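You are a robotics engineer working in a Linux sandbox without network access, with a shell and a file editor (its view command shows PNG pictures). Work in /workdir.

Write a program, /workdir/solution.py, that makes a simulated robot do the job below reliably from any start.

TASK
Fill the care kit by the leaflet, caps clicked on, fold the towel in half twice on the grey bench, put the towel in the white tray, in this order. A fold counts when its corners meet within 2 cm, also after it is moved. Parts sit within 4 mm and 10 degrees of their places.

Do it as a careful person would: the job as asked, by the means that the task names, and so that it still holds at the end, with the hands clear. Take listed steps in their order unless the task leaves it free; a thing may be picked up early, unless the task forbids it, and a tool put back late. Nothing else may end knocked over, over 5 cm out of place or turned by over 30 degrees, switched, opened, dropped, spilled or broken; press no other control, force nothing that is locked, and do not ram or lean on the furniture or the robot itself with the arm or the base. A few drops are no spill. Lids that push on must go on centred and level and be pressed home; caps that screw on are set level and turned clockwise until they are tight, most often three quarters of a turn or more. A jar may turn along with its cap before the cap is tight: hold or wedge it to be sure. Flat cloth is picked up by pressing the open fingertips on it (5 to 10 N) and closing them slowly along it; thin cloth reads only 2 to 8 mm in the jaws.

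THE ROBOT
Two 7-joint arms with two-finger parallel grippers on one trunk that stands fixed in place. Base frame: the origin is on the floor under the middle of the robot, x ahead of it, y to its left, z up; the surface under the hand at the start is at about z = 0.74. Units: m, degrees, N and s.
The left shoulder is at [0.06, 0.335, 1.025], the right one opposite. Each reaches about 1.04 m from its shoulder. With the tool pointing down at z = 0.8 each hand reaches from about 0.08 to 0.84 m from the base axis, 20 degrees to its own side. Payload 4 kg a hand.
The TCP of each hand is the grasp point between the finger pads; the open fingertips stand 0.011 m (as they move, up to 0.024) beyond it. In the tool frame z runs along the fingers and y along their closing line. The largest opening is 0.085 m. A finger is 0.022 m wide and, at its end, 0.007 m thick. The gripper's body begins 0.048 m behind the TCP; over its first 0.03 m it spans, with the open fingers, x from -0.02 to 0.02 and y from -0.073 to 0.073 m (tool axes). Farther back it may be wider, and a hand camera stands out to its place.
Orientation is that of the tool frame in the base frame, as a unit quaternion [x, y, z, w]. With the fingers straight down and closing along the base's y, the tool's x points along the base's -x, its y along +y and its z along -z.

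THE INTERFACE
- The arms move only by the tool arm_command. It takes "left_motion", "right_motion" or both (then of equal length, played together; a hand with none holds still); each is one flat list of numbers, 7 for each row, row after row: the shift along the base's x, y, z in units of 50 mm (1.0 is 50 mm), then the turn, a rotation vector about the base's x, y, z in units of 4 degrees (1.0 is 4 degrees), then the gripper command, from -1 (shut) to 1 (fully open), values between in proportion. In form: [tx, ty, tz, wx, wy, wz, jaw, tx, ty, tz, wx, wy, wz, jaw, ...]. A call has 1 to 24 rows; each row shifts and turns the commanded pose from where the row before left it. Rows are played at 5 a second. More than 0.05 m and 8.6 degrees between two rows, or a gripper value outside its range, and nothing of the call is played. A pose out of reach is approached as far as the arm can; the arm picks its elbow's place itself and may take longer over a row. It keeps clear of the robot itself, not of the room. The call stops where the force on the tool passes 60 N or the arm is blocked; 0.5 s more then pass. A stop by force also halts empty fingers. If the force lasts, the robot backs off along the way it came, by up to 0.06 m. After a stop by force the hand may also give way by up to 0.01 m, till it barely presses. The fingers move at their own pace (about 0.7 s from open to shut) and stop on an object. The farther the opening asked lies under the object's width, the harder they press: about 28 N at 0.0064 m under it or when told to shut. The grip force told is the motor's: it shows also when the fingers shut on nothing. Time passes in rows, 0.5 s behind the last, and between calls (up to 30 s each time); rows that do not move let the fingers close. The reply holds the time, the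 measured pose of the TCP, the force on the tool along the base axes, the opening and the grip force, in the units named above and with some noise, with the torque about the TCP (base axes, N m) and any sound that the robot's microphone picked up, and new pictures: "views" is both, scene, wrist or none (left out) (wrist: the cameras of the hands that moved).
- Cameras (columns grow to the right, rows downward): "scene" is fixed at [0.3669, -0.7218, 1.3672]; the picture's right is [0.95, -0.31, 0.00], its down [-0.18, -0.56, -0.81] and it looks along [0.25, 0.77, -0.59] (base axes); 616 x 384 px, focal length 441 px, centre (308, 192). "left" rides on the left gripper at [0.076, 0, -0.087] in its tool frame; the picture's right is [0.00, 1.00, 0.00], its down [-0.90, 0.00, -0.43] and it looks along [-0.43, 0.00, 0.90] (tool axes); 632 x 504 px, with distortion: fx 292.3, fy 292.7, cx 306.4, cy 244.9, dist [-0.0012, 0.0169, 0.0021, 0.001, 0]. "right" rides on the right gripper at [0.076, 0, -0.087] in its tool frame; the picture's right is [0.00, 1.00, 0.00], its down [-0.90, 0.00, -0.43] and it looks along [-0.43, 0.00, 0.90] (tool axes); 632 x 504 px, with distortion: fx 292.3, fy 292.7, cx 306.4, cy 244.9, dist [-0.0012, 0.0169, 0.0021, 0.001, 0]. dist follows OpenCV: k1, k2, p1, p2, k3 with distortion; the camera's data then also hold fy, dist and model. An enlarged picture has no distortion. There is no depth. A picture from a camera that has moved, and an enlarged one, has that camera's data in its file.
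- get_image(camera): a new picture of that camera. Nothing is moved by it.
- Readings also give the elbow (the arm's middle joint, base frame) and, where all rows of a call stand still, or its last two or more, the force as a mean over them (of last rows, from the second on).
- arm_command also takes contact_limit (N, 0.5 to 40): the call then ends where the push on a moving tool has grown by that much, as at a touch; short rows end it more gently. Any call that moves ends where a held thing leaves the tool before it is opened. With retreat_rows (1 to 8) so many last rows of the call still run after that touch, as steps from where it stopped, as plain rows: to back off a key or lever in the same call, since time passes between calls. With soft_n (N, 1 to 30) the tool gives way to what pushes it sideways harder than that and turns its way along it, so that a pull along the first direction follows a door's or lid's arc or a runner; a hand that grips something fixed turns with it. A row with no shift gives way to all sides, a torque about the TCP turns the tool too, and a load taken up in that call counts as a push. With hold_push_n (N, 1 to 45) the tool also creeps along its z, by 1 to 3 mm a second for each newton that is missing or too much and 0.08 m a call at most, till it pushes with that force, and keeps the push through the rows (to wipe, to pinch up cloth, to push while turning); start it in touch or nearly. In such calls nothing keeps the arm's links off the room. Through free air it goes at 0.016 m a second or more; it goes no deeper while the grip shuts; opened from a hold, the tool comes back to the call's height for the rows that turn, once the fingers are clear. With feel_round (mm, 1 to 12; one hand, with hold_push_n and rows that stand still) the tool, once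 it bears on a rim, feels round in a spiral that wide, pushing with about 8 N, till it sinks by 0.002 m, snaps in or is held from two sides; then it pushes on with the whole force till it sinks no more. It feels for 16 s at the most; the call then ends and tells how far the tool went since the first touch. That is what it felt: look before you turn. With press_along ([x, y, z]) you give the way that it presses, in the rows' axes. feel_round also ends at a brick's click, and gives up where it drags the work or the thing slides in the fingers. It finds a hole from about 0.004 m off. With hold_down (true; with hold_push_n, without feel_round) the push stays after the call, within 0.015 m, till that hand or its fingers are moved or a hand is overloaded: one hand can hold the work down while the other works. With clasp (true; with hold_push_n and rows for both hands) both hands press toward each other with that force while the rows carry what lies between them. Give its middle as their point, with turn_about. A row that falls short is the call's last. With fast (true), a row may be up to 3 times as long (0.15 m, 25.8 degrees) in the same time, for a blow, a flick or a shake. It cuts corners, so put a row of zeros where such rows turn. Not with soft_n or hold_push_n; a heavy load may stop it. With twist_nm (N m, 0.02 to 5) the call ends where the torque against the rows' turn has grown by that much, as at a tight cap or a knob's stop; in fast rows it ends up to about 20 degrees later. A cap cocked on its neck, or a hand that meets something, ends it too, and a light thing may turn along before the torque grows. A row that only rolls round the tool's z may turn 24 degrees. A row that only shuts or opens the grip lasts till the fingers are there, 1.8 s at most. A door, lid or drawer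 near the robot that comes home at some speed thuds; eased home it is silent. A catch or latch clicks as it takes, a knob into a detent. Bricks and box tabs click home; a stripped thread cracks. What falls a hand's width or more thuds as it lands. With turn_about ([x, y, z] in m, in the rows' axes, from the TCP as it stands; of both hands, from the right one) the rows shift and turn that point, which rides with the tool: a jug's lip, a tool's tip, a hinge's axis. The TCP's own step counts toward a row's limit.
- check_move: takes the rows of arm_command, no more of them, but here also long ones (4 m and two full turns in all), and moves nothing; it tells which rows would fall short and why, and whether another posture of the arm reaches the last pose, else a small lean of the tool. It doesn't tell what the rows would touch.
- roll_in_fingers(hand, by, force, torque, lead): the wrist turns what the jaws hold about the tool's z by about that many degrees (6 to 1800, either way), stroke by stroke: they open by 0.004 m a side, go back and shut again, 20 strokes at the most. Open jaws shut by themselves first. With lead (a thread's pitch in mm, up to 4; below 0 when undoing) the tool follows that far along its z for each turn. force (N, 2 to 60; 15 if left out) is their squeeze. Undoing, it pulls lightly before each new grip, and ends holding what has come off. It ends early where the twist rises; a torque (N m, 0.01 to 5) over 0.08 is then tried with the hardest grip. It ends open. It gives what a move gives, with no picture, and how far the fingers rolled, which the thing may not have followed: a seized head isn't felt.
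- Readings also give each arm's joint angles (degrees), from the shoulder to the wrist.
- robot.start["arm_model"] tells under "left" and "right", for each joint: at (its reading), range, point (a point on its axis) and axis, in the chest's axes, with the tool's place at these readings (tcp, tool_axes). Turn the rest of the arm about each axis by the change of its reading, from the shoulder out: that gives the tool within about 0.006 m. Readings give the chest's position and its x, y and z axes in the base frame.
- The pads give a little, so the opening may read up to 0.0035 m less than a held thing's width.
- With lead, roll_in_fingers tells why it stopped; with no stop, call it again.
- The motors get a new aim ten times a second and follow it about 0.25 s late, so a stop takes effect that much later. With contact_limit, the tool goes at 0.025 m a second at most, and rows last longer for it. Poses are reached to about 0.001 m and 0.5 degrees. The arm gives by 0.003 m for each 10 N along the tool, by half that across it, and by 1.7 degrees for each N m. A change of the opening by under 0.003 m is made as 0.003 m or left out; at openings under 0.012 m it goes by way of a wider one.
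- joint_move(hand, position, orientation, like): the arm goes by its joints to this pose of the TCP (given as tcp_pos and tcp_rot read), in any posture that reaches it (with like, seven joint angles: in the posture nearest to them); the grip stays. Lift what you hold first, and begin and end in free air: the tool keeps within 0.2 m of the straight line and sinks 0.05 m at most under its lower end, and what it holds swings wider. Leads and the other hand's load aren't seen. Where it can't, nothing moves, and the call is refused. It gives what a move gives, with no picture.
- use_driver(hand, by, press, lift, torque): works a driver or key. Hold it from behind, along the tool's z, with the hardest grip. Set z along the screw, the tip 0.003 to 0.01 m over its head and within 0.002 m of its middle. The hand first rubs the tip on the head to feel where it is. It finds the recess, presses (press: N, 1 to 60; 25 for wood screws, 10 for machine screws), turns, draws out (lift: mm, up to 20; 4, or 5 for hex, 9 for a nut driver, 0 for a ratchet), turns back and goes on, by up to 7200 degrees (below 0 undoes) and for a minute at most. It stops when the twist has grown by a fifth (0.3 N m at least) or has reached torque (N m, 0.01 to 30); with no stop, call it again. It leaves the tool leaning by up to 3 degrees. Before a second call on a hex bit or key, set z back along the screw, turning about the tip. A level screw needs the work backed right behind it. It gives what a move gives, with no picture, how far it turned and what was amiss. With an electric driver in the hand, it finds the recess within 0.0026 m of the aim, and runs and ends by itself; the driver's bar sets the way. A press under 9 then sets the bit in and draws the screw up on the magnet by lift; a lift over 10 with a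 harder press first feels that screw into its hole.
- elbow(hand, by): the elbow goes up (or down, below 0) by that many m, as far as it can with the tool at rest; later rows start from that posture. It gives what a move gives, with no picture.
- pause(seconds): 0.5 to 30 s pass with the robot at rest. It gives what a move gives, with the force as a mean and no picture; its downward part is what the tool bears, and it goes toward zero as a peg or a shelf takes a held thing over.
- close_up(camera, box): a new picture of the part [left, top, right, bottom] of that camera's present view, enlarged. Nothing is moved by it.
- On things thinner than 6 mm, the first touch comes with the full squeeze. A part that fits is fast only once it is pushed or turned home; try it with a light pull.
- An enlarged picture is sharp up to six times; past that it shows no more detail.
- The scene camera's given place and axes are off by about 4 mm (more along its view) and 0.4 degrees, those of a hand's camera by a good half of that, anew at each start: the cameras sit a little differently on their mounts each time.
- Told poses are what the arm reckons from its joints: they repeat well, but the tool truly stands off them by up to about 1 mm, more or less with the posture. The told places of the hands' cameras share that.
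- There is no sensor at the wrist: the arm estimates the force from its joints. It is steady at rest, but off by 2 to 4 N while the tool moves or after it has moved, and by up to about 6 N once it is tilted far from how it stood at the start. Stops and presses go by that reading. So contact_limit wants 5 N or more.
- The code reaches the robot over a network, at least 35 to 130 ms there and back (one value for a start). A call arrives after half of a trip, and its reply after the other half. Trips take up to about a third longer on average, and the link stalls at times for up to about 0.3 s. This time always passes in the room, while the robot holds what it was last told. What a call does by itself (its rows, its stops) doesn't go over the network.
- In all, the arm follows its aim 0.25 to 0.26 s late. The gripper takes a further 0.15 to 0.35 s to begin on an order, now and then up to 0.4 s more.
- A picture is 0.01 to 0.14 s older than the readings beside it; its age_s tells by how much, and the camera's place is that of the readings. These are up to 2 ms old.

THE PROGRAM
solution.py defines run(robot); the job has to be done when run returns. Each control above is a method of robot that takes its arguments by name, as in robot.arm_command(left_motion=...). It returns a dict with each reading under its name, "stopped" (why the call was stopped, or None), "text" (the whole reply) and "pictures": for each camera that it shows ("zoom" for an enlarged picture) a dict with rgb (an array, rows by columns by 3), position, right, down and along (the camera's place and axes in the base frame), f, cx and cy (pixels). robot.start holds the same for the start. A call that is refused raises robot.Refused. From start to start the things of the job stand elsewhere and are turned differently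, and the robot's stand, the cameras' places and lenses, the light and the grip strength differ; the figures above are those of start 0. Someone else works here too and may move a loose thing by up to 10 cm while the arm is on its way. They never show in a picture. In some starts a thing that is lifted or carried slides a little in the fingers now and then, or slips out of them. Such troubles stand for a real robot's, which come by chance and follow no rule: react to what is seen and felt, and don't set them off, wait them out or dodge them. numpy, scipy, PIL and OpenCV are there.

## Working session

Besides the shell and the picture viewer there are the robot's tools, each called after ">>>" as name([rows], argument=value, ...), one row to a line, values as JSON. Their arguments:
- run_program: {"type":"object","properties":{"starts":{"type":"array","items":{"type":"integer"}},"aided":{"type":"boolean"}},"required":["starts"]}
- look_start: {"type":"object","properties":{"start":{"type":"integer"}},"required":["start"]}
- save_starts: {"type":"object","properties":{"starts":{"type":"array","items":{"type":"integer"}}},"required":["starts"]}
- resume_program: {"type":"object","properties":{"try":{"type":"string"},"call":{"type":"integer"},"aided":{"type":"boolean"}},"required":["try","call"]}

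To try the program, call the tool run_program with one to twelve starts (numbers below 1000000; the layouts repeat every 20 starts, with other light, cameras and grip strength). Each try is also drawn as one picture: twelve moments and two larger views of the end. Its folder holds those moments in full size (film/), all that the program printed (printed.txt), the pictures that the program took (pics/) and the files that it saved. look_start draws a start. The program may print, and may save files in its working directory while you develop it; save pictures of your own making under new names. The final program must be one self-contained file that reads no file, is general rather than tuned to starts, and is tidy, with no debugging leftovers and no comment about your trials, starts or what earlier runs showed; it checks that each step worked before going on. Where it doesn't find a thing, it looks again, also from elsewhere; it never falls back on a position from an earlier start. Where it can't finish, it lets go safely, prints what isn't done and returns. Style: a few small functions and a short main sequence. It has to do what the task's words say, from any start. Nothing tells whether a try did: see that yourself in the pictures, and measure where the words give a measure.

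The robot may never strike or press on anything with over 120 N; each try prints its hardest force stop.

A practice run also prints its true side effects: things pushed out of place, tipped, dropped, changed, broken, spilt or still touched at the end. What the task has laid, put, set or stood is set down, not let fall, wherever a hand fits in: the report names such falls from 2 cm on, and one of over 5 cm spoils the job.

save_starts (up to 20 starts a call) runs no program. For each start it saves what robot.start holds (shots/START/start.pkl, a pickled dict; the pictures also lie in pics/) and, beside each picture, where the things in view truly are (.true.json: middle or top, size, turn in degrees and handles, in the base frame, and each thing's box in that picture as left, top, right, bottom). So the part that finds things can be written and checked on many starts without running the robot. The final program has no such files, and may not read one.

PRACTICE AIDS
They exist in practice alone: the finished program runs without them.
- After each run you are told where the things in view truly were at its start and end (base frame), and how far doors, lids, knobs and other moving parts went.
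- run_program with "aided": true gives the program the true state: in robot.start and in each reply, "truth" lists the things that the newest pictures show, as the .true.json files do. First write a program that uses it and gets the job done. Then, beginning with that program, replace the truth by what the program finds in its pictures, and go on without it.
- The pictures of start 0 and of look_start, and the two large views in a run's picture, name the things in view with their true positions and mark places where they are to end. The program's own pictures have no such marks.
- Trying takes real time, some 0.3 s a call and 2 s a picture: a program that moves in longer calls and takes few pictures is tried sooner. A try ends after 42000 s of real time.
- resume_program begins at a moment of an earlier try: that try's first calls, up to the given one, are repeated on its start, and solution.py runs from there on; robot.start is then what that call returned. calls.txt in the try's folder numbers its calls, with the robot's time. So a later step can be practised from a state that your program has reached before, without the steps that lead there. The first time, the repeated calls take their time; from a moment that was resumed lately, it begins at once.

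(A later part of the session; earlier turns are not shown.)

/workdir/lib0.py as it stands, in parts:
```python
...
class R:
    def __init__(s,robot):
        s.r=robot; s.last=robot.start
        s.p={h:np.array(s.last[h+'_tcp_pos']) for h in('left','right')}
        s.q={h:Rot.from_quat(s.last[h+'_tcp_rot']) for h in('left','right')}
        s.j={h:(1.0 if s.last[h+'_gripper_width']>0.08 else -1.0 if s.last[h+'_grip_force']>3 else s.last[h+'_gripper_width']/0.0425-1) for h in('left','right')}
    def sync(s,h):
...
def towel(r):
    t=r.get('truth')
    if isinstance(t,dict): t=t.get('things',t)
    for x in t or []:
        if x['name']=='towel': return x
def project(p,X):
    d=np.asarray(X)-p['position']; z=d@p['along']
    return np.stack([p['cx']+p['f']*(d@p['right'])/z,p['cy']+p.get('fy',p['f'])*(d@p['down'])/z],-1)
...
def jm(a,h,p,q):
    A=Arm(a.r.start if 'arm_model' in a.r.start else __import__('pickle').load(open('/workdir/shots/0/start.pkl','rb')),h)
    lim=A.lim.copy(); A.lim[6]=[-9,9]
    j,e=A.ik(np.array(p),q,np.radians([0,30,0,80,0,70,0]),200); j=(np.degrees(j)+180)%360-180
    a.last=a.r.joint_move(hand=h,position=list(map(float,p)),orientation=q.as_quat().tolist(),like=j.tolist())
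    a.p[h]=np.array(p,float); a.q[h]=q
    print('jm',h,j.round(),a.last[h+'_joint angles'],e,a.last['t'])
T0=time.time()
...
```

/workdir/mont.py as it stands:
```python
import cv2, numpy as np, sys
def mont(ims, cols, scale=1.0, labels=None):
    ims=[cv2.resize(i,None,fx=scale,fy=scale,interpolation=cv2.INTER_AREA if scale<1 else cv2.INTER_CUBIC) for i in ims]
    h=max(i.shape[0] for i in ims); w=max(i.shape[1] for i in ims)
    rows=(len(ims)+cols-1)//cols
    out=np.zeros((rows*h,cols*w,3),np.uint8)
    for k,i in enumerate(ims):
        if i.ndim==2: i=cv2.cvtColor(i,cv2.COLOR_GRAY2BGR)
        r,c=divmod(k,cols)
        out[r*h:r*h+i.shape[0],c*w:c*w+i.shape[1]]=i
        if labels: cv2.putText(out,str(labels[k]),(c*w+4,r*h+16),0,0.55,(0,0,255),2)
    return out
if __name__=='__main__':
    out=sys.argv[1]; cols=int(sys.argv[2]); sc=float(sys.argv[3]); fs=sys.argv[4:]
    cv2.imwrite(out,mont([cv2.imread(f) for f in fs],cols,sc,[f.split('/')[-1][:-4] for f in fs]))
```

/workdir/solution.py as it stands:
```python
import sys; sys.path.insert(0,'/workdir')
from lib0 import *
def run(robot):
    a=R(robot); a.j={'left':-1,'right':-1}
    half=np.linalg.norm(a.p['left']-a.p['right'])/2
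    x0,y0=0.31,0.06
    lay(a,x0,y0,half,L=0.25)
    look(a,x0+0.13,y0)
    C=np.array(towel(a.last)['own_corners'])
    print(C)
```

>>> resume_program(try="006_start15", call=7, aided=true)

```text
start 15: the program ran to its end; ended at 42 s after 5 calls; force stops 0; side effects: none; picture: runs/007_start15/film.png
truly, at the start (base frame, m): white tray middle [0.511, -0.341, 0.751], turned -175.0 degrees; lens mist bottle middle [0.452, -0.35, 0.781], turned -175.0 degrees; black dust blower middle [0.565, -0.338, 0.79], turned -175.0 degrees; anti-fog dropper middle [0.566, -0.278, 0.774], turned -175.0 degrees; seal grease pot middle [0.506, -0.283, 0.761], turned -175.0 degrees; purple lens brush middle [0.447, -0.288, 0.773], turned -175.0 degrees; yellow swab tube middle [0.504, -0.345, 0.775], turned -175.0 degrees; blue mist cap middle [0.568, -0.222, 0.756], turned -175.0 degrees; green dropper cap middle [0.434, -0.233, 0.754], turned -175.0 degrees; orange grease lid middle [0.521, -0.226, 0.749], turned -175.0 degrees; purple brush cap middle [0.474, -0.229, 0.757], turned -175.0 degrees; towel middle [0.483, 0.056, 0.769], its own corners [[0.567, -0.013, 0.741], [0.558, 0.096, 0.741], [0.41, 0.082, 0.742], [0.431, 0.009, 0.741]], 29% lying open; grey bench top [0.648, -0.336, 0.74], turned 90.0 degrees; white tray top [0.507, -0.286, 0.744], turned -175.0 degrees; care kit leaflet middle [0.773, -0.239, 0.873], turned -85.0 degrees
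truly, at the end (base frame, m): white tray middle [0.511, -0.341, 0.751], turned -175.0 degrees; lens mist bottle middle [0.452, -0.35, 0.781], turned -175.0 degrees; black dust blower middle [0.565, -0.338, 0.79], turned -175.0 degrees; anti-fog dropper middle [0.566, -0.278, 0.774], turned -175.0 degrees; seal grease pot middle [0.506, -0.283, 0.761], turned -175.0 degrees; purple lens brush middle [0.447, -0.288, 0.773], turned -175.0 degrees; yellow swab tube middle [0.504, -0.345, 0.775], turned -175.0 degrees; blue mist cap middle [0.568, -0.222, 0.756], turned -175.0 degrees; green dropper cap middle [0.434, -0.233, 0.754], turned -175.0 degrees; orange grease lid middle [0.521, -0.226, 0.749], turned -175.0 degrees; purple brush cap middle [0.474, -0.229, 0.757], turned -175.0 degrees; towel middle [0.49, 0.051, 0.748], its own corners [[0.597, -0.04, 0.749], [0.57, 0.144, 0.741], [0.327, 0.139, 0.742], [0.393, -0.047, 0.741]], 64% lying open; grey bench top [0.648, -0.336, 0.74], turned 90.0 degrees; white tray top [0.507, -0.286, 0.744], turned -175.0 degrees
laid t 36.5 stop None | left [0.5718, 0.1344, 0.7769] F[0.6, -9.4, 1.5] w0.0029 g39.2 | right [0.5699, -0.0129, 0.7772] F[0.1, 9.7, 0.2] w0.004 g40.6
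       ([[0.575, -0.022, 0.751], [0.573, 0.155, 0.746], [0.324, 0.135, 0.742], [0.397, -0.044, 0.745]], 0.61, 0.776) 217.4
look t 42.1 stop None | left [0.4409, 0.1393, 1.0489] F[1.4, -1.1, -0.5] w0.0852 g0.1 | right [0.3422, -0.2932, 0.9991] F[-0.5, -0.3, -0.6] w0.0852 g0.0
       ([[0.597, -0.04, 0.749], [0.57, 0.144, 0.741], [0.327, 0.139, 0.742], [0.393, -0.047, 0.741]], 0.64, 0.77) 233.9
[[ 0.597 -0.04   0.749]
 [ 0.57   0.144  0.741]
 [ 0.327  0.139  0.742]
 [ 0.393 -0.047  0.741]]
```

>>> resume_program(try="006_start4", call=7, aided=true)

```text
start 4: the program ran to its end; ended at 39 s after 5 calls; force stops 0; side effects: none; picture: runs/008_start4/film.png
truly, at the start (base frame, m): white tray middle [0.471, -0.333, 0.751], turned -21.0 degrees; lens mist bottle middle [0.529, -0.351, 0.781], turned -21.0 degrees; black dust blower middle [0.421, -0.312, 0.79], turned -21.0 degrees; anti-fog dropper middle [0.394, -0.365, 0.774], turned -21.0 degrees; seal grease pot middle [0.45, -0.387, 0.761], turned -21.0 degrees; purple lens brush middle [0.506, -0.409, 0.773], turned -21.0 degrees; yellow swab tube middle [0.479, -0.332, 0.775], turned -21.0 degrees; blue mist cap middle [0.369, -0.415, 0.756], turned -21.0 degrees; green dropper cap middle [0.494, -0.464, 0.754], turned -21.0 degrees; orange grease lid middle [0.412, -0.432, 0.749], turned -21.0 degrees; purple brush cap middle [0.456, -0.449, 0.757], turned -21.0 degrees; towel middle [0.496, 0.055, 0.766], its own corners [[0.594, 0.018, 0.742], [0.575, 0.106, 0.741], [0.416, 0.062, 0.742], [0.464, -0.017, 0.741]], 29% lying open; grey bench top [0.698, -0.286, 0.74], turned 90.0 degrees; white tray top [0.451, -0.384, 0.744], turned -21.0 degrees
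truly, at the end (base frame, m): white tray middle [0.471, -0.333, 0.751], turned -21.0 degrees; lens mist bottle middle [0.529, -0.351, 0.781], turned -21.0 degrees; black dust blower middle [0.421, -0.312, 0.79], turned -21.0 degrees; anti-fog dropper middle [0.394, -0.365, 0.774], turned -21.0 degrees; seal grease pot middle [0.45, -0.387, 0.761], turned -21.0 degrees; purple lens brush middle [0.506, -0.409, 0.773], turned -21.0 degrees; yellow swab tube middle [0.479, -0.332, 0.775], turned -21.0 degrees; blue mist cap middle [0.369, -0.415, 0.756], turned -21.0 degrees; green dropper cap middle [0.494, -0.464, 0.754], turned -21.0 degrees; orange grease lid middle [0.412, -0.432, 0.749], turned -21.0 degrees; purple brush cap middle [0.456, -0.449, 0.757], turned -21.0 degrees; towel middle [0.507, 0.078, 0.748], its own corners [[0.552, 0.006, 0.741], [0.592, 0.145, 0.741], [0.329, 0.131, 0.742], [0.482, 0.012, 0.741]], 58% lying open; grey bench top [0.698, -0.286, 0.74], turned 90.0 degrees; white tray top [0.451, -0.384, 0.744], turned -21.0 degrees
laid t 33.1 stop None | left [0.5717, 0.1392, 0.7762] F[-0.4, -6.7, -0.1] w0.0031 g34.9 | right [0.5701, -0.0186, 0.7762] F[-1.0, 10.3, 1.6] w0.0027 g25.1
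       ([[0.55, -0.024, 0.741], [0.581, 0.142, 0.741], [0.334, 0.133, 0.742], [0.479, 0.007, 0.741]], 0.5, 0.783) 170.3
look t 39.3 stop None | left [0.4412, 0.1394, 1.0489] F[1.1, 1.4, 0.7] w0.085 g0.1 | right [0.3416, -0.293, 0.9982] F[-0.7, 1.8, 1.1] w0.085 g0.1
       ([[0.552, 0.006, 0.741], [0.592, 0.145, 0.741], [0.329, 0.131, 0.742], [0.482, 0.012, 0.741]], 0.58, 0.773) 193.3
[[0.552 0.006 0.741]
 [0.592 0.145 0.741]
 [0.329 0.131 0.742]
 [0.482 0.012 0.741]]
```

```bash
cd /workdir; ls -l --time-style=full-iso runs/00[78]*/solution.py
```

```text
-rw-r--r-- 1 agent agent 302 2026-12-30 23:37:36.368716277 +0000 runs/007_start15/solution.py
-rw-r--r-- 1 agent agent 302 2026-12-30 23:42:05.317566674 +0000 runs/008_start4/solution.py
```

```bash
cd /workdir
python3 - <<'E'
from mont import *
import glob
fs=[]
for r in ('007_start15','008_start4'):
    f=sorted(glob.glob(f'runs/{r}/pics/*.png'))
    fs+=[f[-3],f[-1]]
cv2.imwrite('viz/a.png',mont([cv2.imread(f) for f in fs],2,1,[f[-14:] for f in fs]))
E
```

```text
(no output)
```

View /workdir/viz/a.png

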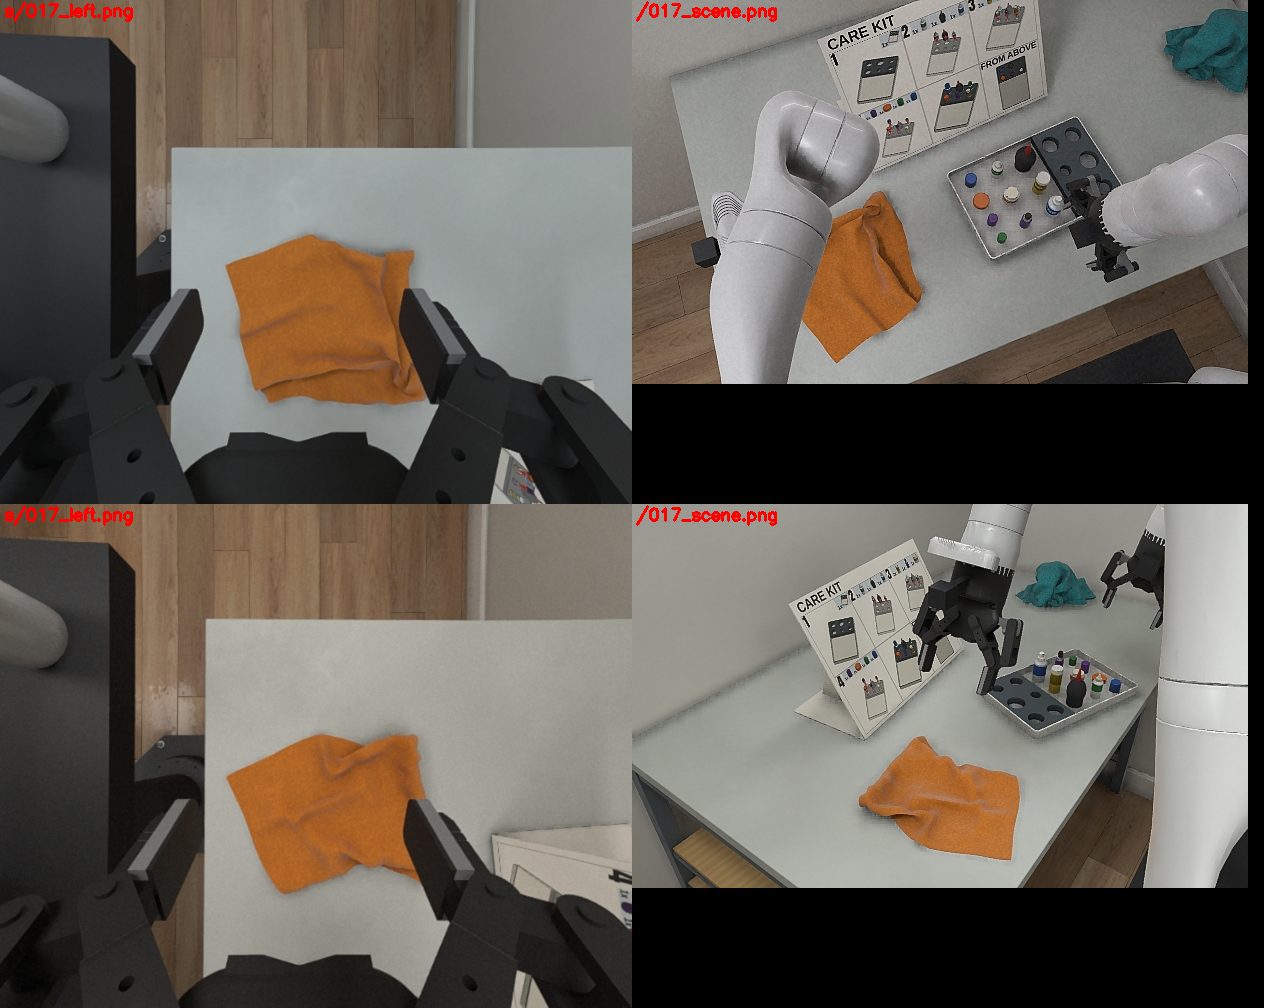

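```bash
cd /workdir; python3 - <<'E'
from mont import *
import pickle
ims=[]
for s in [0,2,4,6,9,14,16,17]:
    d=pickle.load(open(f'shots/{s}/start.pkl','rb')); im=d['pictures']['left']['rgb'].astype(np.float32)
    im=cv2.GaussianBlur(im,(0,0),0.8)+4
    ch=(im.max(2)-im.min(2))/im.max(2); m=(ch<0.3)&(im.mean(2)>70); m[280:]=False
    g=np.median(im[m],0); n=im/g
    rb=np.log(n[...,0]/n[...,2]); rg=np.log(n[...,0]/n[...,1])
    print(s,g.round(), 'towel',np.percentile(rb[rb>1.0],[5,50,95]).round(2),np.percentile(rg[rb>1.0],[5,50,95]).round(2),'wood',np.percentile(rb[:60][(rb[:60]>0.25)&(rb[:60]<1.1)],[5,50,99]).round(2) if ((rb[:60]>0.25)&(rb[:60]<1.1)).any() else None)
    ims.append(cv2.applyColorMap(np.clip(rb*128,0,255).astype(np.uint8),cv2.COLORMAP_JET))
cv2.imwrite('viz/a.png',mont(ims,4,0.6))
E
```

```text
0 [214. 227. 220.] towel [1.04 1.24 1.34] [0.46 0.5  0.61] wood [0.36 0.39 0.42]
2 [120. 119. 117.] towel [1.02 1.13 1.29] [0.38 0.41 0.5 ] wood [0.25 0.27 0.33]
4 [165. 162. 154.] towel [1.05 1.31 1.43] [0.2  0.52 0.6 ] wood [0.33 0.41 0.49]
6 [139. 138. 143.] towel [1.03 1.2  1.4 ] [0.41 0.45 0.58] wood [0.26 0.3  0.37]
9 [175. 176. 159.] towel [1.03 1.28 1.39] [0.46 0.51 0.59] wood [0.3  0.39 0.46]
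14 [120. 136. 136.] towel [1.01 1.21 1.51] [0.48 0.52 0.66] wood [0.37 0.41 0.68]
16 [149. 146. 136.] towel [1.05 1.36 1.49] [0.21 0.54 0.62] wood [0.33 0.42 0.51]
17 [161. 155. 152.] towel [1.03 1.24 1.48] [0.13 0.47 0.56] wood [0.26 0.31 0.39]
```

View /workdir/viz/a.png

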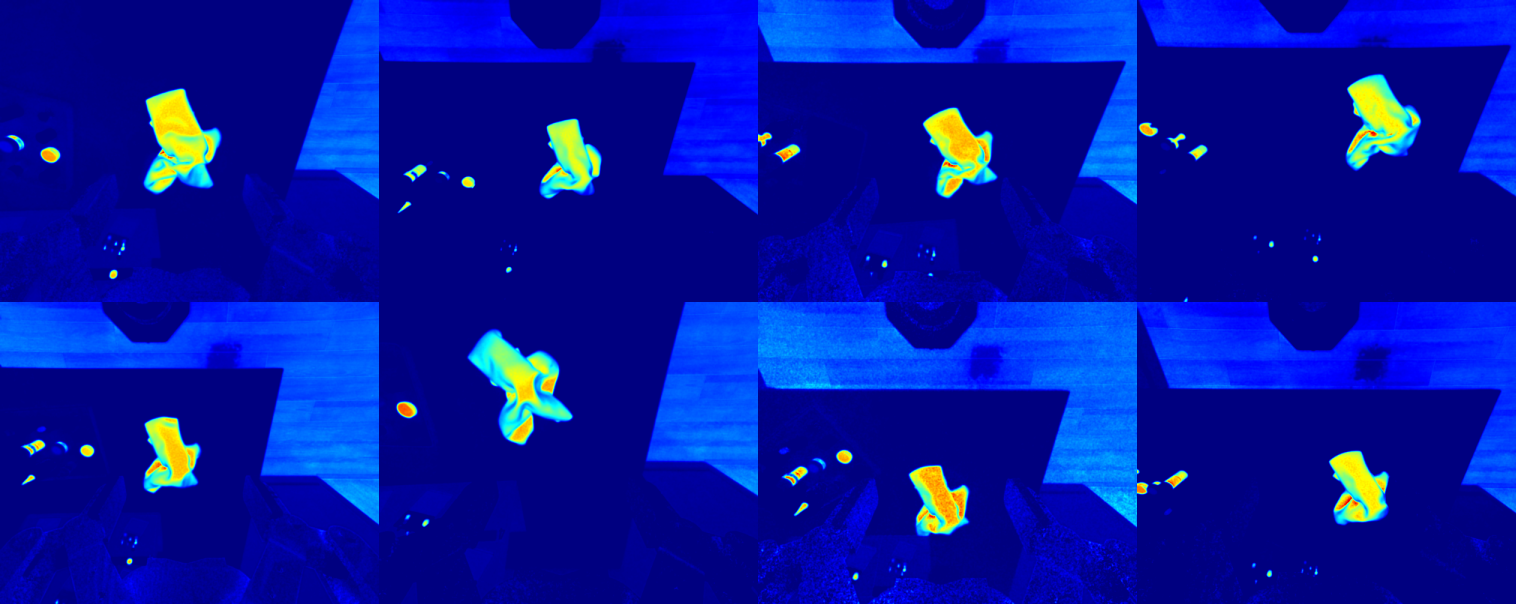

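```bash
cd /workdir; mkdir -p src; cat > src/a_base.py <<'E'
"""Fill the care kit, fold the towel twice and lay it in the tray."""
import cv2
import numpy as np
from scipy import ndimage
from scipy.optimize import least_squares
from scipy.spatial.transform import Rotation

HANDS = ("left", "right")
SIDE = {"left": 1.0, "right": -1.0}
SHOULDER = {"left": np.array([0.06, 0.335, 1.025]), "right": np.array([0.06, -0.335, 1.025])}
WRIST_TO_TCP = 0.31
ARM_REACH = 0.715
OPEN = 0.085
CAMERA_IN_TOOL = np.array([0.076, 0.0, -0.087])
CAMERA_PITCH = 25.5
UP = np.array([0.0, 0.0, 1.0])
FINGERS_DOWN = Rotation.from_quat([0.0, 1.0, 0.0, 0.0])


class Failed(Exception):
    """A step of the job cannot be finished."""


# ---------------------------------------------------------------- geometry

def unit(v):
    return np.asarray(v, float) / max(np.linalg.norm(v), 1e-9)


def heading(degrees):
    return np.array([np.cos(np.radians(degrees)), np.sin(np.radians(degrees))])


def bearing(v):
    return float(np.degrees(np.arctan2(v[1], v[0])))


def wrap(degrees):
    return (degrees + 180.0) % 360.0 - 180.0


def across(v):
    return np.array([-v[1], v[0]])


def at_height(xy, z):
    xy = np.asarray(xy, float)[..., :2]
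    return np.concatenate([xy, np.broadcast_to(z, xy.shape[:-1])[..., None]], axis=-1)


# ---------------------------------------------------------------- motion
# A pose is [x, y, z, yaw, lean x, lean y, opening]. The yaw is not wrapped, so that it also
# says which way round the wrist turns; at 180 the camera is on the far side of the hand.
# The lean is the horizontal direction, in degrees, that the fingers point to.

def pose(position, yaw, lean=(0.0, 0.0), opening=OPEN):
    return np.array([*position, yaw, *lean, opening], float)


def changed(p, shift=(0.0, 0.0, 0.0), z=None, opening=None):
    p = p.copy()
    p[:3] += shift
    p[2] = p[2] if z is None else z
    p[6] = p[6] if opening is None else opening
    return p


def rotation(p):
    lean = Rotation.from_rotvec([p[5], -p[4], 0.0], degrees=True)
    return lean * Rotation.from_euler("z", p[3], degrees=True) * FINGERS_DOWN


def finger_length(opening):
    """How far the fingertips stand beyond the TCP; the linkage pushes them out as it shuts."""
    return np.sqrt(0.0575 ** 2 - (opening / 2 - 0.0055) ** 2) - 0.033


def easy_yaw(hand, xy):
    """The yaw at which the last joint is in the middle of its range."""
    return 180.0 + bearing(np.asarray(xy)[:2] - SHOULDER[hand][:2])


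def stretch(hand, p):
    """Distance from the shoulder to the wrist."""
    return np.linalg.norm(p[:3] - WRIST_TO_TCP * rotation(p).apply(UP) - SHOULDER[hand])


def within_reach(hand, p, toward=None):
    """The pose, with the fingers leant away from the shoulder as far as the reach needs."""
    p = p.copy()
    toward = unit(p[:2] - SHOULDER[hand][:2]) if toward is None else toward
    while stretch(hand, p) > ARM_REACH and np.linalg.norm(p[4:6]) < 45:
        p[4:6] += toward
    return p


class Arms:
    """Keeps the commanded pose of both hands and turns poses into rows."""

    def __init__(self, robot):
        self.robot = robot
        self.reply = robot.start
        self.pose = {}
        for hand in HANDS:
            yaw = easy_yaw(hand, self.position(hand)) - SIDE[hand] * self.reply[hand + "_joint angles"][6]
            self.pose[hand] = pose(self.position(hand), yaw, opening=min(self.width(hand), OPEN))
            self.sync(hand)

    def position(self, hand):
        return np.array(self.reply[hand + "_tcp_pos"])

    def force(self, hand):
        return np.array(self.reply[hand + "_force"])

    def width(self, hand):
        return self.reply[hand + "_gripper_width"]

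    def sync(self, hand):
        """Take the measured pose as the commanded one."""
        old = self.pose[hand]
        turn = Rotation.from_quat(self.reply[hand + "_tcp_rot"])
        along = turn.apply(UP)
        lean = unit(along[:2]) * np.degrees(np.arccos(min(-along[2], 1.0)))
        rest = rotation(pose(UP, 0.0, lean)).inv() * turn
        yaw = -bearing(rest.apply([1.0, 0.0, 0.0]))
        self.pose[hand] = pose(self.position(hand), old[3] + wrap(yaw - old[3]), lean, old[6])

    def play(self, paths, **options):
        """Play one pose a row for each hand in paths. Returns why it stopped early, if it did."""
        count = len(next(iter(paths.values())))
        for first in range(0, count, 24):
            motions = {}
            for hand, path in paths.items():
                rows, last = [], self.pose[hand]
                for p in path[first:first + 24]:
                    turn = (rotation(p) * rotation(last).inv()).as_rotvec(degrees=True)
                    rows += [*(p[:3] - last[:3]) / 0.05, *turn / 4, np.clip(2 * p[6] / OPEN - 1, -1, 1)]
                    last = p
                motions[hand + "_motion"] = [float(v) for v in rows]
            self.reply = self.robot.arm_command(**motions, **options)
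            for hand, path in paths.items():
                self.pose[hand] = path[min(first + 24, count) - 1].copy()
                if self.reply["stopped"]:
                    self.sync(hand)
            if self.reply["stopped"]:
                return self.reply["stopped"]
        return None

    def move(self, *goals, step=0.04, rest=0, **options):
        """Go straight through the goals, each a dict of poses by hand, then stand for rest rows."""
        paths = {hand: [self.pose[hand]] for hand in goals[0]}
        for goal in goals:
            spans = [np.abs(goal[hand] - path[-1]) for hand, path in paths.items()]
            count = max(max(np.linalg.norm(s[:3]) / step, (s[3] + np.linalg.norm(s[4:6])) / 8.4) for s in spans)
            for hand, path in paths.items():
                path += list(np.linspace(path[-1], goal[hand], max(int(np.ceil(count - 1e-6)), 1) + 1)[1:])
        return self.play({hand: path[1:] + path[-1:] * rest for hand, path in paths.items()}, **options)

    def go(self, hand, *poses, **options):
        return self.move(*[{hand: p} for p in poses], **options)

    def picture(self, hand, box=None):
        if box is None:
            return self.robot.get_image(camera=hand)["pictures"][hand]
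        return self.robot.close_up(camera=hand, box=[int(v) for v in box])["pictures"]["zoom"]


# ---------------------------------------------------------------- pictures

def project(picture, points):
    """Pixels of points in the base frame."""
    d = np.asarray(points, float) - picture["position"]
    depth = np.maximum(d @ picture["along"], 1e-3)
    x, y = d @ picture["right"] / depth, d @ picture["down"] / depth
    if "dist" in picture:
        k1, k2, p1, p2, k3 = picture["dist"]
        r2 = np.minimum(x * x + y * y, 4.0)
        gain = 1 + r2 * (k1 + r2 * (k2 + r2 * k3))
        x, y = (x * gain + 2 * p1 * x * y + p2 * (r2 + 2 * x * x),
                y * gain + p1 * (r2 + 2 * y * y) + 2 * p2 * x * y)
    return np.stack([picture["cx"] + picture["f"] * x, picture["cy"] + picture.get("fy", picture["f"]) * y], axis=-1)


def sample(image, pixels, outside=0.0):
    """Values of an image at pixels (rows by columns by 2) that count from the picture's corner."""
    pixels = (pixels - 0.5).astype(np.float32)
    return cv2.remap(image, pixels[..., 0], pixels[..., 1], cv2.INTER_LINEAR,
                     borderMode=cv2.BORDER_CONSTANT, borderValue=[outside] * 4)


class Plan:
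    """A square grid on a level plane; the first index runs along x, the second along y."""

    def __init__(self, centre, half, cell, z):
        self.cell, self.z = cell, z
        self.size = 2 * int(round(half / cell)) + 1
        self.origin = np.asarray(centre, float)[:2] - cell * (self.size // 2)
        self.points = at_height(self.place(np.moveaxis(np.indices((self.size, self.size)), 0, -1)), z)

    def place(self, index):
        return self.origin + self.cell * np.asarray(index)

    def index(self, xy):
        return (np.asarray(xy)[..., :2] - self.origin) / self.cell

    def draw(self, picture, image, outside=0.0):
        return sample(image, project(picture, self.points), outside)


def bench_colour(picture):
    """The colour of the commonest plain, nearly grey surface in a picture."""
    rgb = cv2.GaussianBlur(picture["rgb"].astype(np.float32), (0, 0), 2)[::4, ::4].reshape(-1, 3) + 4
    tint = np.log(rgb[:, [0, 2]] / rgb[:, [1]])
    grey = (np.abs(tint).max(axis=1) < 0.28) & (rgb[:, 1] > 0.5 * np.percentile(rgb[:, 1], 90))
    if grey.sum() < 50:
        return np.full(3, 160.0)
    votes, *edges = np.histogram2d(*tint[grey].T, bins=56, range=[[-0.28, 0.28]] * 2)
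    peak = np.unravel_index(ndimage.gaussian_filter(votes, 1.0).argmax(), votes.shape)
    mode = np.array([edge[k] + 0.005 for edge, k in zip(edges, peak)])
    return np.median(rgb[grey & (np.abs(tint - mode).max(axis=1) < 0.04)], axis=0)


def balanced(picture, white=None, blur=0.8):
    """The picture's colours relative to the bench's."""
    rgb = cv2.GaussianBlur(picture["rgb"].astype(np.float32), (0, 0), blur) + 4
    return (rgb / (bench_colour(picture) if white is None else white)).astype(np.float32)


def view_pose(hand, target, distance, yaw, lean=0.0, off_axis=0.0, opening=OPEN):
    """A pose whose camera has the target off_axis degrees above the middle of its picture.
    The fingers lean toward the camera's side by lean degrees."""
    p = pose(UP, yaw, -lean * heading(yaw), opening)
    angle = np.radians(CAMERA_PITCH - off_axis)
    p[:3] = target - rotation(p).apply(CAMERA_IN_TOOL + distance * np.array([-np.sin(angle), 0.0, np.cos(angle)]))
    return p
E
cat > src/c_towel.py <<'E'


# ---------------------------------------------------------------- the towel

TOWEL_SIDE = 0.28
BITE = 0.036


def towel_mask(picture):
    """The orange pixels of a picture, as a field that crosses 0.5 at the towel's outline."""
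    rgb = balanced(picture)
    warm = np.log(rgb[..., 0] / rgb[..., 2])
    labels, _ = ndimage.label(warm > 0.42)
    core = cv2.erode((warm > 0.85).astype(np.uint8), np.ones((3, 3))) > 0
    near = cv2.distanceTransform((~core).astype(np.uint8), cv2.DIST_L2, 3) < picture["f"] / 25
    return (np.isin(labels, np.unique(labels[core])) & (labels > 0) & near).astype(np.float32)


def outline(plan, mask):
    """The outline of the largest patch, counter-clockwise, one point a millimetre, and its area."""
    contours, _ = cv2.findContours((mask > 0.5).astype(np.uint8), cv2.RETR_EXTERNAL, cv2.CHAIN_APPROX_NONE)
    if not contours:
        return None, 0.0
    points = plan.place(max(contours, key=cv2.contourArea)[:, 0, ::-1])
    area = 0.5 * np.sum(points[:, 0] * np.roll(points[:, 1], -1) - points[:, 1] * np.roll(points[:, 0], -1))
    points = ndimage.gaussian_filter1d(points[::1 if area > 0 else -1], 1.5, axis=0, mode="wrap")
    points = np.vstack([points, points[:1]])
    run = np.r_[0, np.cumsum(np.linalg.norm(np.diff(points, axis=0), axis=1))]
    even = np.arange(0, max(run[-1], 0.002), 0.001)
    return np.stack([np.interp(even, run, points[:, k]) for k in (0, 1)], axis=1), abs(area)


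def line_through(points):
    """A point and the direction of the best line, and the points' scatter about it."""
    middle = points.mean(axis=0)
    direction = np.linalg.svd(points - middle, full_matrices=False)[2][0]
    direction *= np.sign(direction @ (points[-1] - points[0])) or 1.0
    return middle, direction, np.std((points - middle) @ across(direction))


def crossing(p, u, q, v):
    return p + u * ((q - p) @ across(v)) / (u @ across(v))


class Tip:
    """A convex bend of the outline, with how much it looks like a corner of the towel."""

    def __init__(self, points, index):
        self.index = index
        before = line_through(points.take(range(index - 45, index - 5), axis=0, mode="wrap"))
        after = line_through(points.take(range(index + 6, index + 46), axis=0, mode="wrap"))
        self.angle = 180.0 - wrap(bearing(after[1]) - bearing(before[1]))
        self.inward = unit(across(before[1]) + across(after[1]))
        self.place = points[index]
        self.quality = 0.0
        if 50 < self.angle < 135:
            apex = crossing(*before[:2], *after[:2])
            gap = np.linalg.norm(apex - points[index])
            self.quality = np.exp(-0.5 * (((self.angle - 90) / 14) ** 2 + (max(gap - 0.003, 0) / 0.004) ** 2
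                                          + (max(before[2], after[2]) / 0.0015) ** 2))
            if gap < 0.006:
                self.place = apex


def tips(points):
    ahead, behind = np.roll(points, -16, axis=0) - points, points - np.roll(points, 16, axis=0)
    turn = np.degrees(np.arctan2(behind[:, 0] * ahead[:, 1] - behind[:, 1] * ahead[:, 0], (ahead * behind).sum(axis=1)))
    peaks = (turn == ndimage.maximum_filter1d(turn, 31, mode="wrap")) & (turn > 28)
    return [Tip(points, int(i)) for i in np.flatnonzero(peaks)]


def pair_worth(points, a, b):
    """How likely it is that the outline from tip a on to tip b is one whole edge of the towel."""
    run = (b.index - a.index) % len(points) / 1000
    span = np.linalg.norm(b.place - a.place)
    if not 0.10 < span < TOWEL_SIDE + 0.025:
        return 0.0
    straight = np.exp(-max(run / span - 1.04, 0) * 3) * np.exp(-max(run - TOWEL_SIDE - 0.03, 0) / 0.05)
    return (0.3 + a.quality + b.quality + a.quality * b.quality) * (0.1 + straight) * span / TOWEL_SIDE


def flat_corners(points, area):
    """The four corners if the outline is that of the open towel, else None."""
    best = sorted(sorted(tips(points), key=lambda t: -t.quality)[:4], key=lambda t: t.index)
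    if len(best) < 4 or min(t.quality for t in best) < 0.15 or area < 0.93 * TOWEL_SIDE ** 2:
        return None
    corners = np.array([t.place for t in best])
    sides = np.linalg.norm(corners - np.roll(corners, 1, axis=0), axis=1)
    diagonals = np.linalg.norm(corners[:2] - corners[2:], axis=1) / np.sqrt(2)
    return corners if np.abs(np.r_[sides, diagonals] - TOWEL_SIDE).max() < 0.014 else None


class Towel:
    def __init__(self, arms, bench_z, spot):
        self.arms, self.z, self.spot = arms, bench_z, np.asarray(spot, float)

    def look(self, centre):
        """Outline and area of the towel, seen from above with the left hand's camera."""
        arms = self.arms
        yaw = min((90, 180, 270), key=lambda y: abs(y - arms.pose["left"][3]))
        goal = view_pose("left", at_height(centre, self.z), 0.45, yaw, 9, 16.5)
        aside = pose([min(centre[0], 0.5), min(centre[1] - 0.38, -0.25), self.z + 0.28], arms.pose["right"][3])
        arms.move({"left": goal, "right": aside}, step=0.05, views="wrist")
        picture = arms.reply["pictures"]["left"]
        plan = Plan(centre, 0.35, 0.001, self.z + 0.002)
        return outline(plan, plan.draw(picture, towel_mask(picture)))

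    def touch_pose(self, xy, yaw, lean, opening, up=0.0):
        """The pose with the lowest edge of the fingertips up above the bench at xy."""
        p = pose(at_height(xy, self.z + up), yaw, lean, opening)
        p[:3] -= finger_length(opening) * rotation(p).apply(UP)
        p[2] += 0.008 * np.sin(np.radians(np.linalg.norm(lean)))
        return p

    def pair_poses(self, points, yaw, lean, opening, up=0.0, flat=True):
        """Poses of both hands at two points, leant apart by lean degrees or as the reach needs."""
        axis = unit(points["left"] - points["right"])
        poses = {}
        for hand in HANDS:
            apart = -SIDE[hand] * axis
            p = self.touch_pose(points[hand], yaw, lean * apart, opening, up)
            away = unit(points[hand] - SHOULDER[hand][:2])
            p = within_reach(hand, p, axis * np.sign(axis @ away) if flat else away)
            poses[hand] = self.touch_pose(points[hand], yaw, p[4:6], opening, up)
        return poses

    def pinch(self, poses):
        """Press the open fingertips on the cloth and close them along it."""
        arms = self.arms
        arms.move({h: changed(p, 0.07 * UP) for h, p in poses.items()}, step=0.05)
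        arms.move({h: changed(p, 0.012 * UP) for h, p in poses.items()}, poses, step=0.02)
        self.note("down")
        rise = {h: finger_length(0.0) - finger_length(p[6]) for h, p in poses.items()}
        arms.play({h: [changed(p, (rise[h] + 0.0007 * (k % 2)) * UP, opening=p[6] * k / 4) for k in (3, 2, 1, 0, 0)]
                   for h, p in poses.items()})
        self.note("shut")

    def note(self, tag):
        pass

    def take_pair(self, a, b):
        """Pinch two points, one with each hand. Returns the yaw that has the hands side by side."""
        angle = (bearing(b - a) + 20) % 180 - 20
        points = dict(zip(HANDS, sorted((a, b), key=lambda p: -p @ heading(angle))))
        turned = 180.0 if angle <= 115 else 0.0
        lean = np.clip((0.22 - np.linalg.norm(b - a)) * 160, 0, 18)
        poses = self.pair_poses(points, angle + turned, lean, BITE)
        high = {h: changed(p, 0.18 * UP + 0.03 * SIDE[h] * at_height(heading(angle), 0.0)) for h, p in poses.items()}
        self.arms.move({h: within_reach(h, p) for h, p in high.items()}, step=0.05)
        self.pinch(poses)
        return 90.0 + turned

    def tip_places(self):
        poses = self.arms.pose
        return {h: (p[:3] + finger_length(0.0) * rotation(p).apply(UP))[:2] for h, p in poses.items()}

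    def side_by_side(self, x, up, span, yaw):
        points = {h: np.array([x, self.spot[1] + SIDE[h] * span / 2]) for h in HANDS}
        return self.pair_poses(points, yaw, np.clip((0.22 - span) * 160, 0, 18), 0.0, up, flat=False)

    def spread_pass(self, a, b):
        """Lift the towel by two points, pull it taut between them and lay it out away from the robot."""
        arms = self.arms
        yaw = self.take_pair(a, b)
        span = np.linalg.norm(b - a) - 0.01
        far = self.spot[0] + TOWEL_SIDE / 2 - 0.015
        arms.move({h: changed(p, 0.05 * UP) for h, p in arms.pose.items()},
                  self.side_by_side(far - 0.31, 0.34, span, yaw), step=0.04)
        self.note("lifted")
        arms.move(self.side_by_side(far - 0.31, 0.34, 0.36, yaw), step=0.005, contact_limit=5)
        self.note("taut")
        ends = self.tip_places()
        span = np.linalg.norm(ends["left"] - ends["right"]) - 0.004
        print("span", round(span, 3))
        arms.move(self.side_by_side(far - 0.03, 0.03, span, yaw), self.side_by_side(far, 0.008, span, yaw), step=0.03)
        self.note("laid")
        self.let_go(HANDS, [0.015, 0.0])

    def let_go(self, hands, onward):
        arms = self.arms
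        arms.move({h: changed(arms.pose[h], 0.002 * UP, opening=0.04) for h in hands}, rest=1)
        arms.move({h: changed(arms.pose[h], at_height(onward, 0.03)) for h in hands},
                  {h: changed(arms.pose[h], at_height(onward, 0.1)) for h in hands}, step=0.025)

    def spread(self, centre):
        """Open the towel out until it lies flat. Returns its corners."""
        for _ in range(5):
            points, area = self.look(centre)
            self.note(f"look area {area:.4f}")
            found = tips(points)
            print([(t.place.round(3).tolist(), round(t.angle), round(t.quality, 2)) for t in found])
            corners = flat_corners(points, area)
            if corners is not None:
                return corners
            a, b = max(((a, b) for a in found for b in found if a is not b), key=lambda ab: pair_worth(points, *ab))
            print("pair", a.place.round(3), b.place.round(3), round(pair_worth(points, a, b), 2))
            self.spread_pass(a.place + 0.024 * a.inward, b.place + 0.024 * b.inward)
            centre = self.spot
        return None
E
cat > build.sh <<'E'
#!/bin/sh
cd /workdir; cat src/[a-z]_*.py > sol.py
E
chmod +x build.sh; ./build.sh
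cat > dev.py <<'E'
import time, json, glob, os, sys, numpy as np, cv2
T0=time.time()
LOG=open('log.txt','a') if 'runs/' in os.getcwd() else sys.stdout
def log(*a):
    print(*a,file=LOG,flush=True)
def truth(r,name,key='centre'):
    for x in r.get('truth') or []:
        if x['name']==name and key in x: return x
def note(self,tag):
    r=self.arms.reply; t=truth(r,'towel')
    log(f"{tag:10s} t{r['t']:.1f} real{time.time()-T0:.0f} stop={str(r['stopped'])[:40]}",*[f"|{h[0]} {np.round(r[h+'_tcp_pos'],3).tolist()} F{r[h+'_force']} w{r[h+'_gripper_width']*1000:.1f}" for h in('left','right')])
    if t: log('     ',(np.array(t['own_corners'])*1000-[0,0,740]).round().astype(int).tolist(),t['lies_open'],t['top_z'])
def loadpic(f):
    d=json.load(open(f[:-4]+'.json')); d={k:(np.array(v) if isinstance(v,list) else v) for k,v in d.items()}
    d['rgb']=cv2.imread(f)[:,:,::-1].copy(); return d
def start_no():
    return int(os.getcwd().split('start')[-1])
BENCH={0:(.748,-.236),1:(.648,-.286),2:(.698,-.336),3:(.748,-.386),4:(.698,-.286),5:(.598,-.336),6:(.748,-.186),7:(.798,-.386),8:(.598,-.336),9:(.748,-.236),10:(.598,-.386),11:(.598,-.386),12:(.598,-.336),13:(.698,-.336),14:(.698,-.286),15:(.648,-.336),16:(.748,-.336),17:(.748,-.236),18:(.648,-.186),19:(.648,-.286)}
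E
python3 - <<'E'
from sol import *
from dev import *
from mont import mont
import pickle
ims=[]
fs=[f'shots/{s}/pics/000_left.png' for s in (0,4,5,11,12,14)]+['runs/007_start15/pics/017_left.png','runs/008_start4/pics/017_left.png']
for f in fs:
    p=loadpic(f); plan=Plan([0.5,0.08],0.25,0.001,0.742)
    m=plan.draw(p,towel_mask(p)); pts,area=outline(plan,m); T=tips(pts)
    im=plan.draw(p,p['rgb'][:,:,::-1].copy())
    ix=lambda x:tuple(int(v) for v in plan.index(x)[::-1])
    cv2.polylines(im,[plan.index(pts)[:,::-1].astype(np.int32)],True,(255,0,0),1)
    for t in T: cv2.putText(im,f'{t.angle:.0f}/{t.quality:.2f}',ix(t.place),0,0.45,(0,0,0),1); cv2.circle(im,ix(t.place),3,(0,255,0),-1)
    a,b=max(((a,b) for a in T for b in T if a is not b),key=lambda ab:pair_worth(pts,*ab))
    cv2.line(im,ix(a.place+0.024*a.inward),ix(b.place+0.024*b.inward),(0,0,255),2)
    ims.append(im)
cv2.imwrite('viz/a.png',mont(ims,4,0.8))
class Rb: start=pickle.load(open('shots/15/start.pkl','rb'))
print(Arms(Rb).pose)
Rb.start=dict(Rb.start); p=pose([.4,0,1],250,(10,-5)); Rb.start['left_tcp_rot']=rotation(p).as_quat(); print(Arms(Rb).pose['left'])
E
```

```text
{'left': array([ 0.3729    ,  0.0426    ,  1.036     , -0.22918281, -0.11436184,
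        0.11482021,  0.085     ]), 'right': array([ 4.72300000e-01, -4.52100000e-01,  1.03650000e+00,  1.14591521e-01,
        1.14591406e-01,  1.14591406e-04,  8.50000000e-02])}
[ 3.729e-01  4.260e-02  1.036e+00 -1.100e+02  1.000e+01 -5.000e+00
  8.500e-02]
```

View /workdir/viz/a.png

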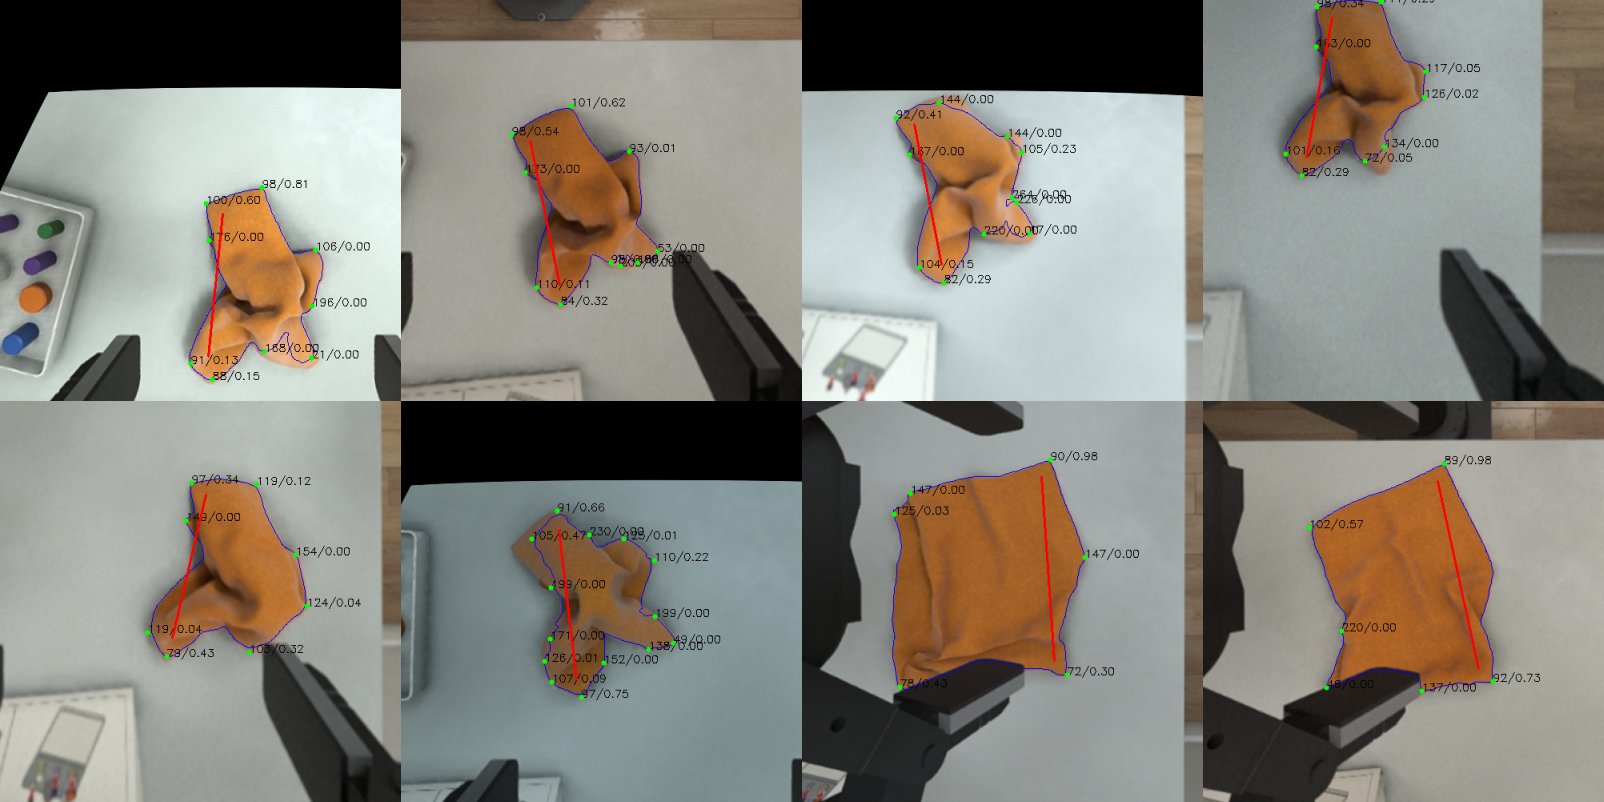

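```bash
cd /workdir; python3 - <<'E'
import re
s=open('src/c_towel.py').read()
a=s.index('def towel_mask'); b=s.index('def outline')
s=s[:a]+'''def towel_mask(picture):
    """The orange patches of a picture with their paler sheen, but without the wooden floor."""
    rgb = balanced(picture)
    warm = np.log(rgb[..., 0] / rgb[..., 2])
    core = cv2.erode((warm > 0.85).astype(np.uint8), np.ones((3, 3))) > 0
    mask = core.copy()
    for level in (0.7, 0.55, 0.42, 0.3):
        labels, count = ndimage.label(warm > level)
        sizes = np.bincount(labels.ravel())
        share = np.bincount(labels[mask], minlength=count + 1) / np.maximum(sizes, 1)
        share[0] = 0.0
        mask |= share[labels] > (0.2 if level > 0.6 else 0.65)
    return mask.astype(np.float32)


'''+s[b:]
s=s.replace('self.z + 0.28], arms.pose["right"][3])','self.z + 0.28], 225)')
open('src/c_towel.py','w').write(s)
E
./build.sh
cat > solution.py <<'E'
import sys; sys.path.insert(0,'/workdir')
import sol, dev
from sol import *
sol.Towel.note=dev.note; sol.print=dev.log
def run(robot):
    arms=Arms(robot)
    bx,by=dev.BENCH[dev.start_no()]
    tw=Towel(arms,0.74,[bx-0.396+0.215,by+0.43])
    c=tw.spread(dev.truth(robot.start,'towel')['centre'][:2])
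    dev.log('corners',c)
E
```

```text
(no output)
```

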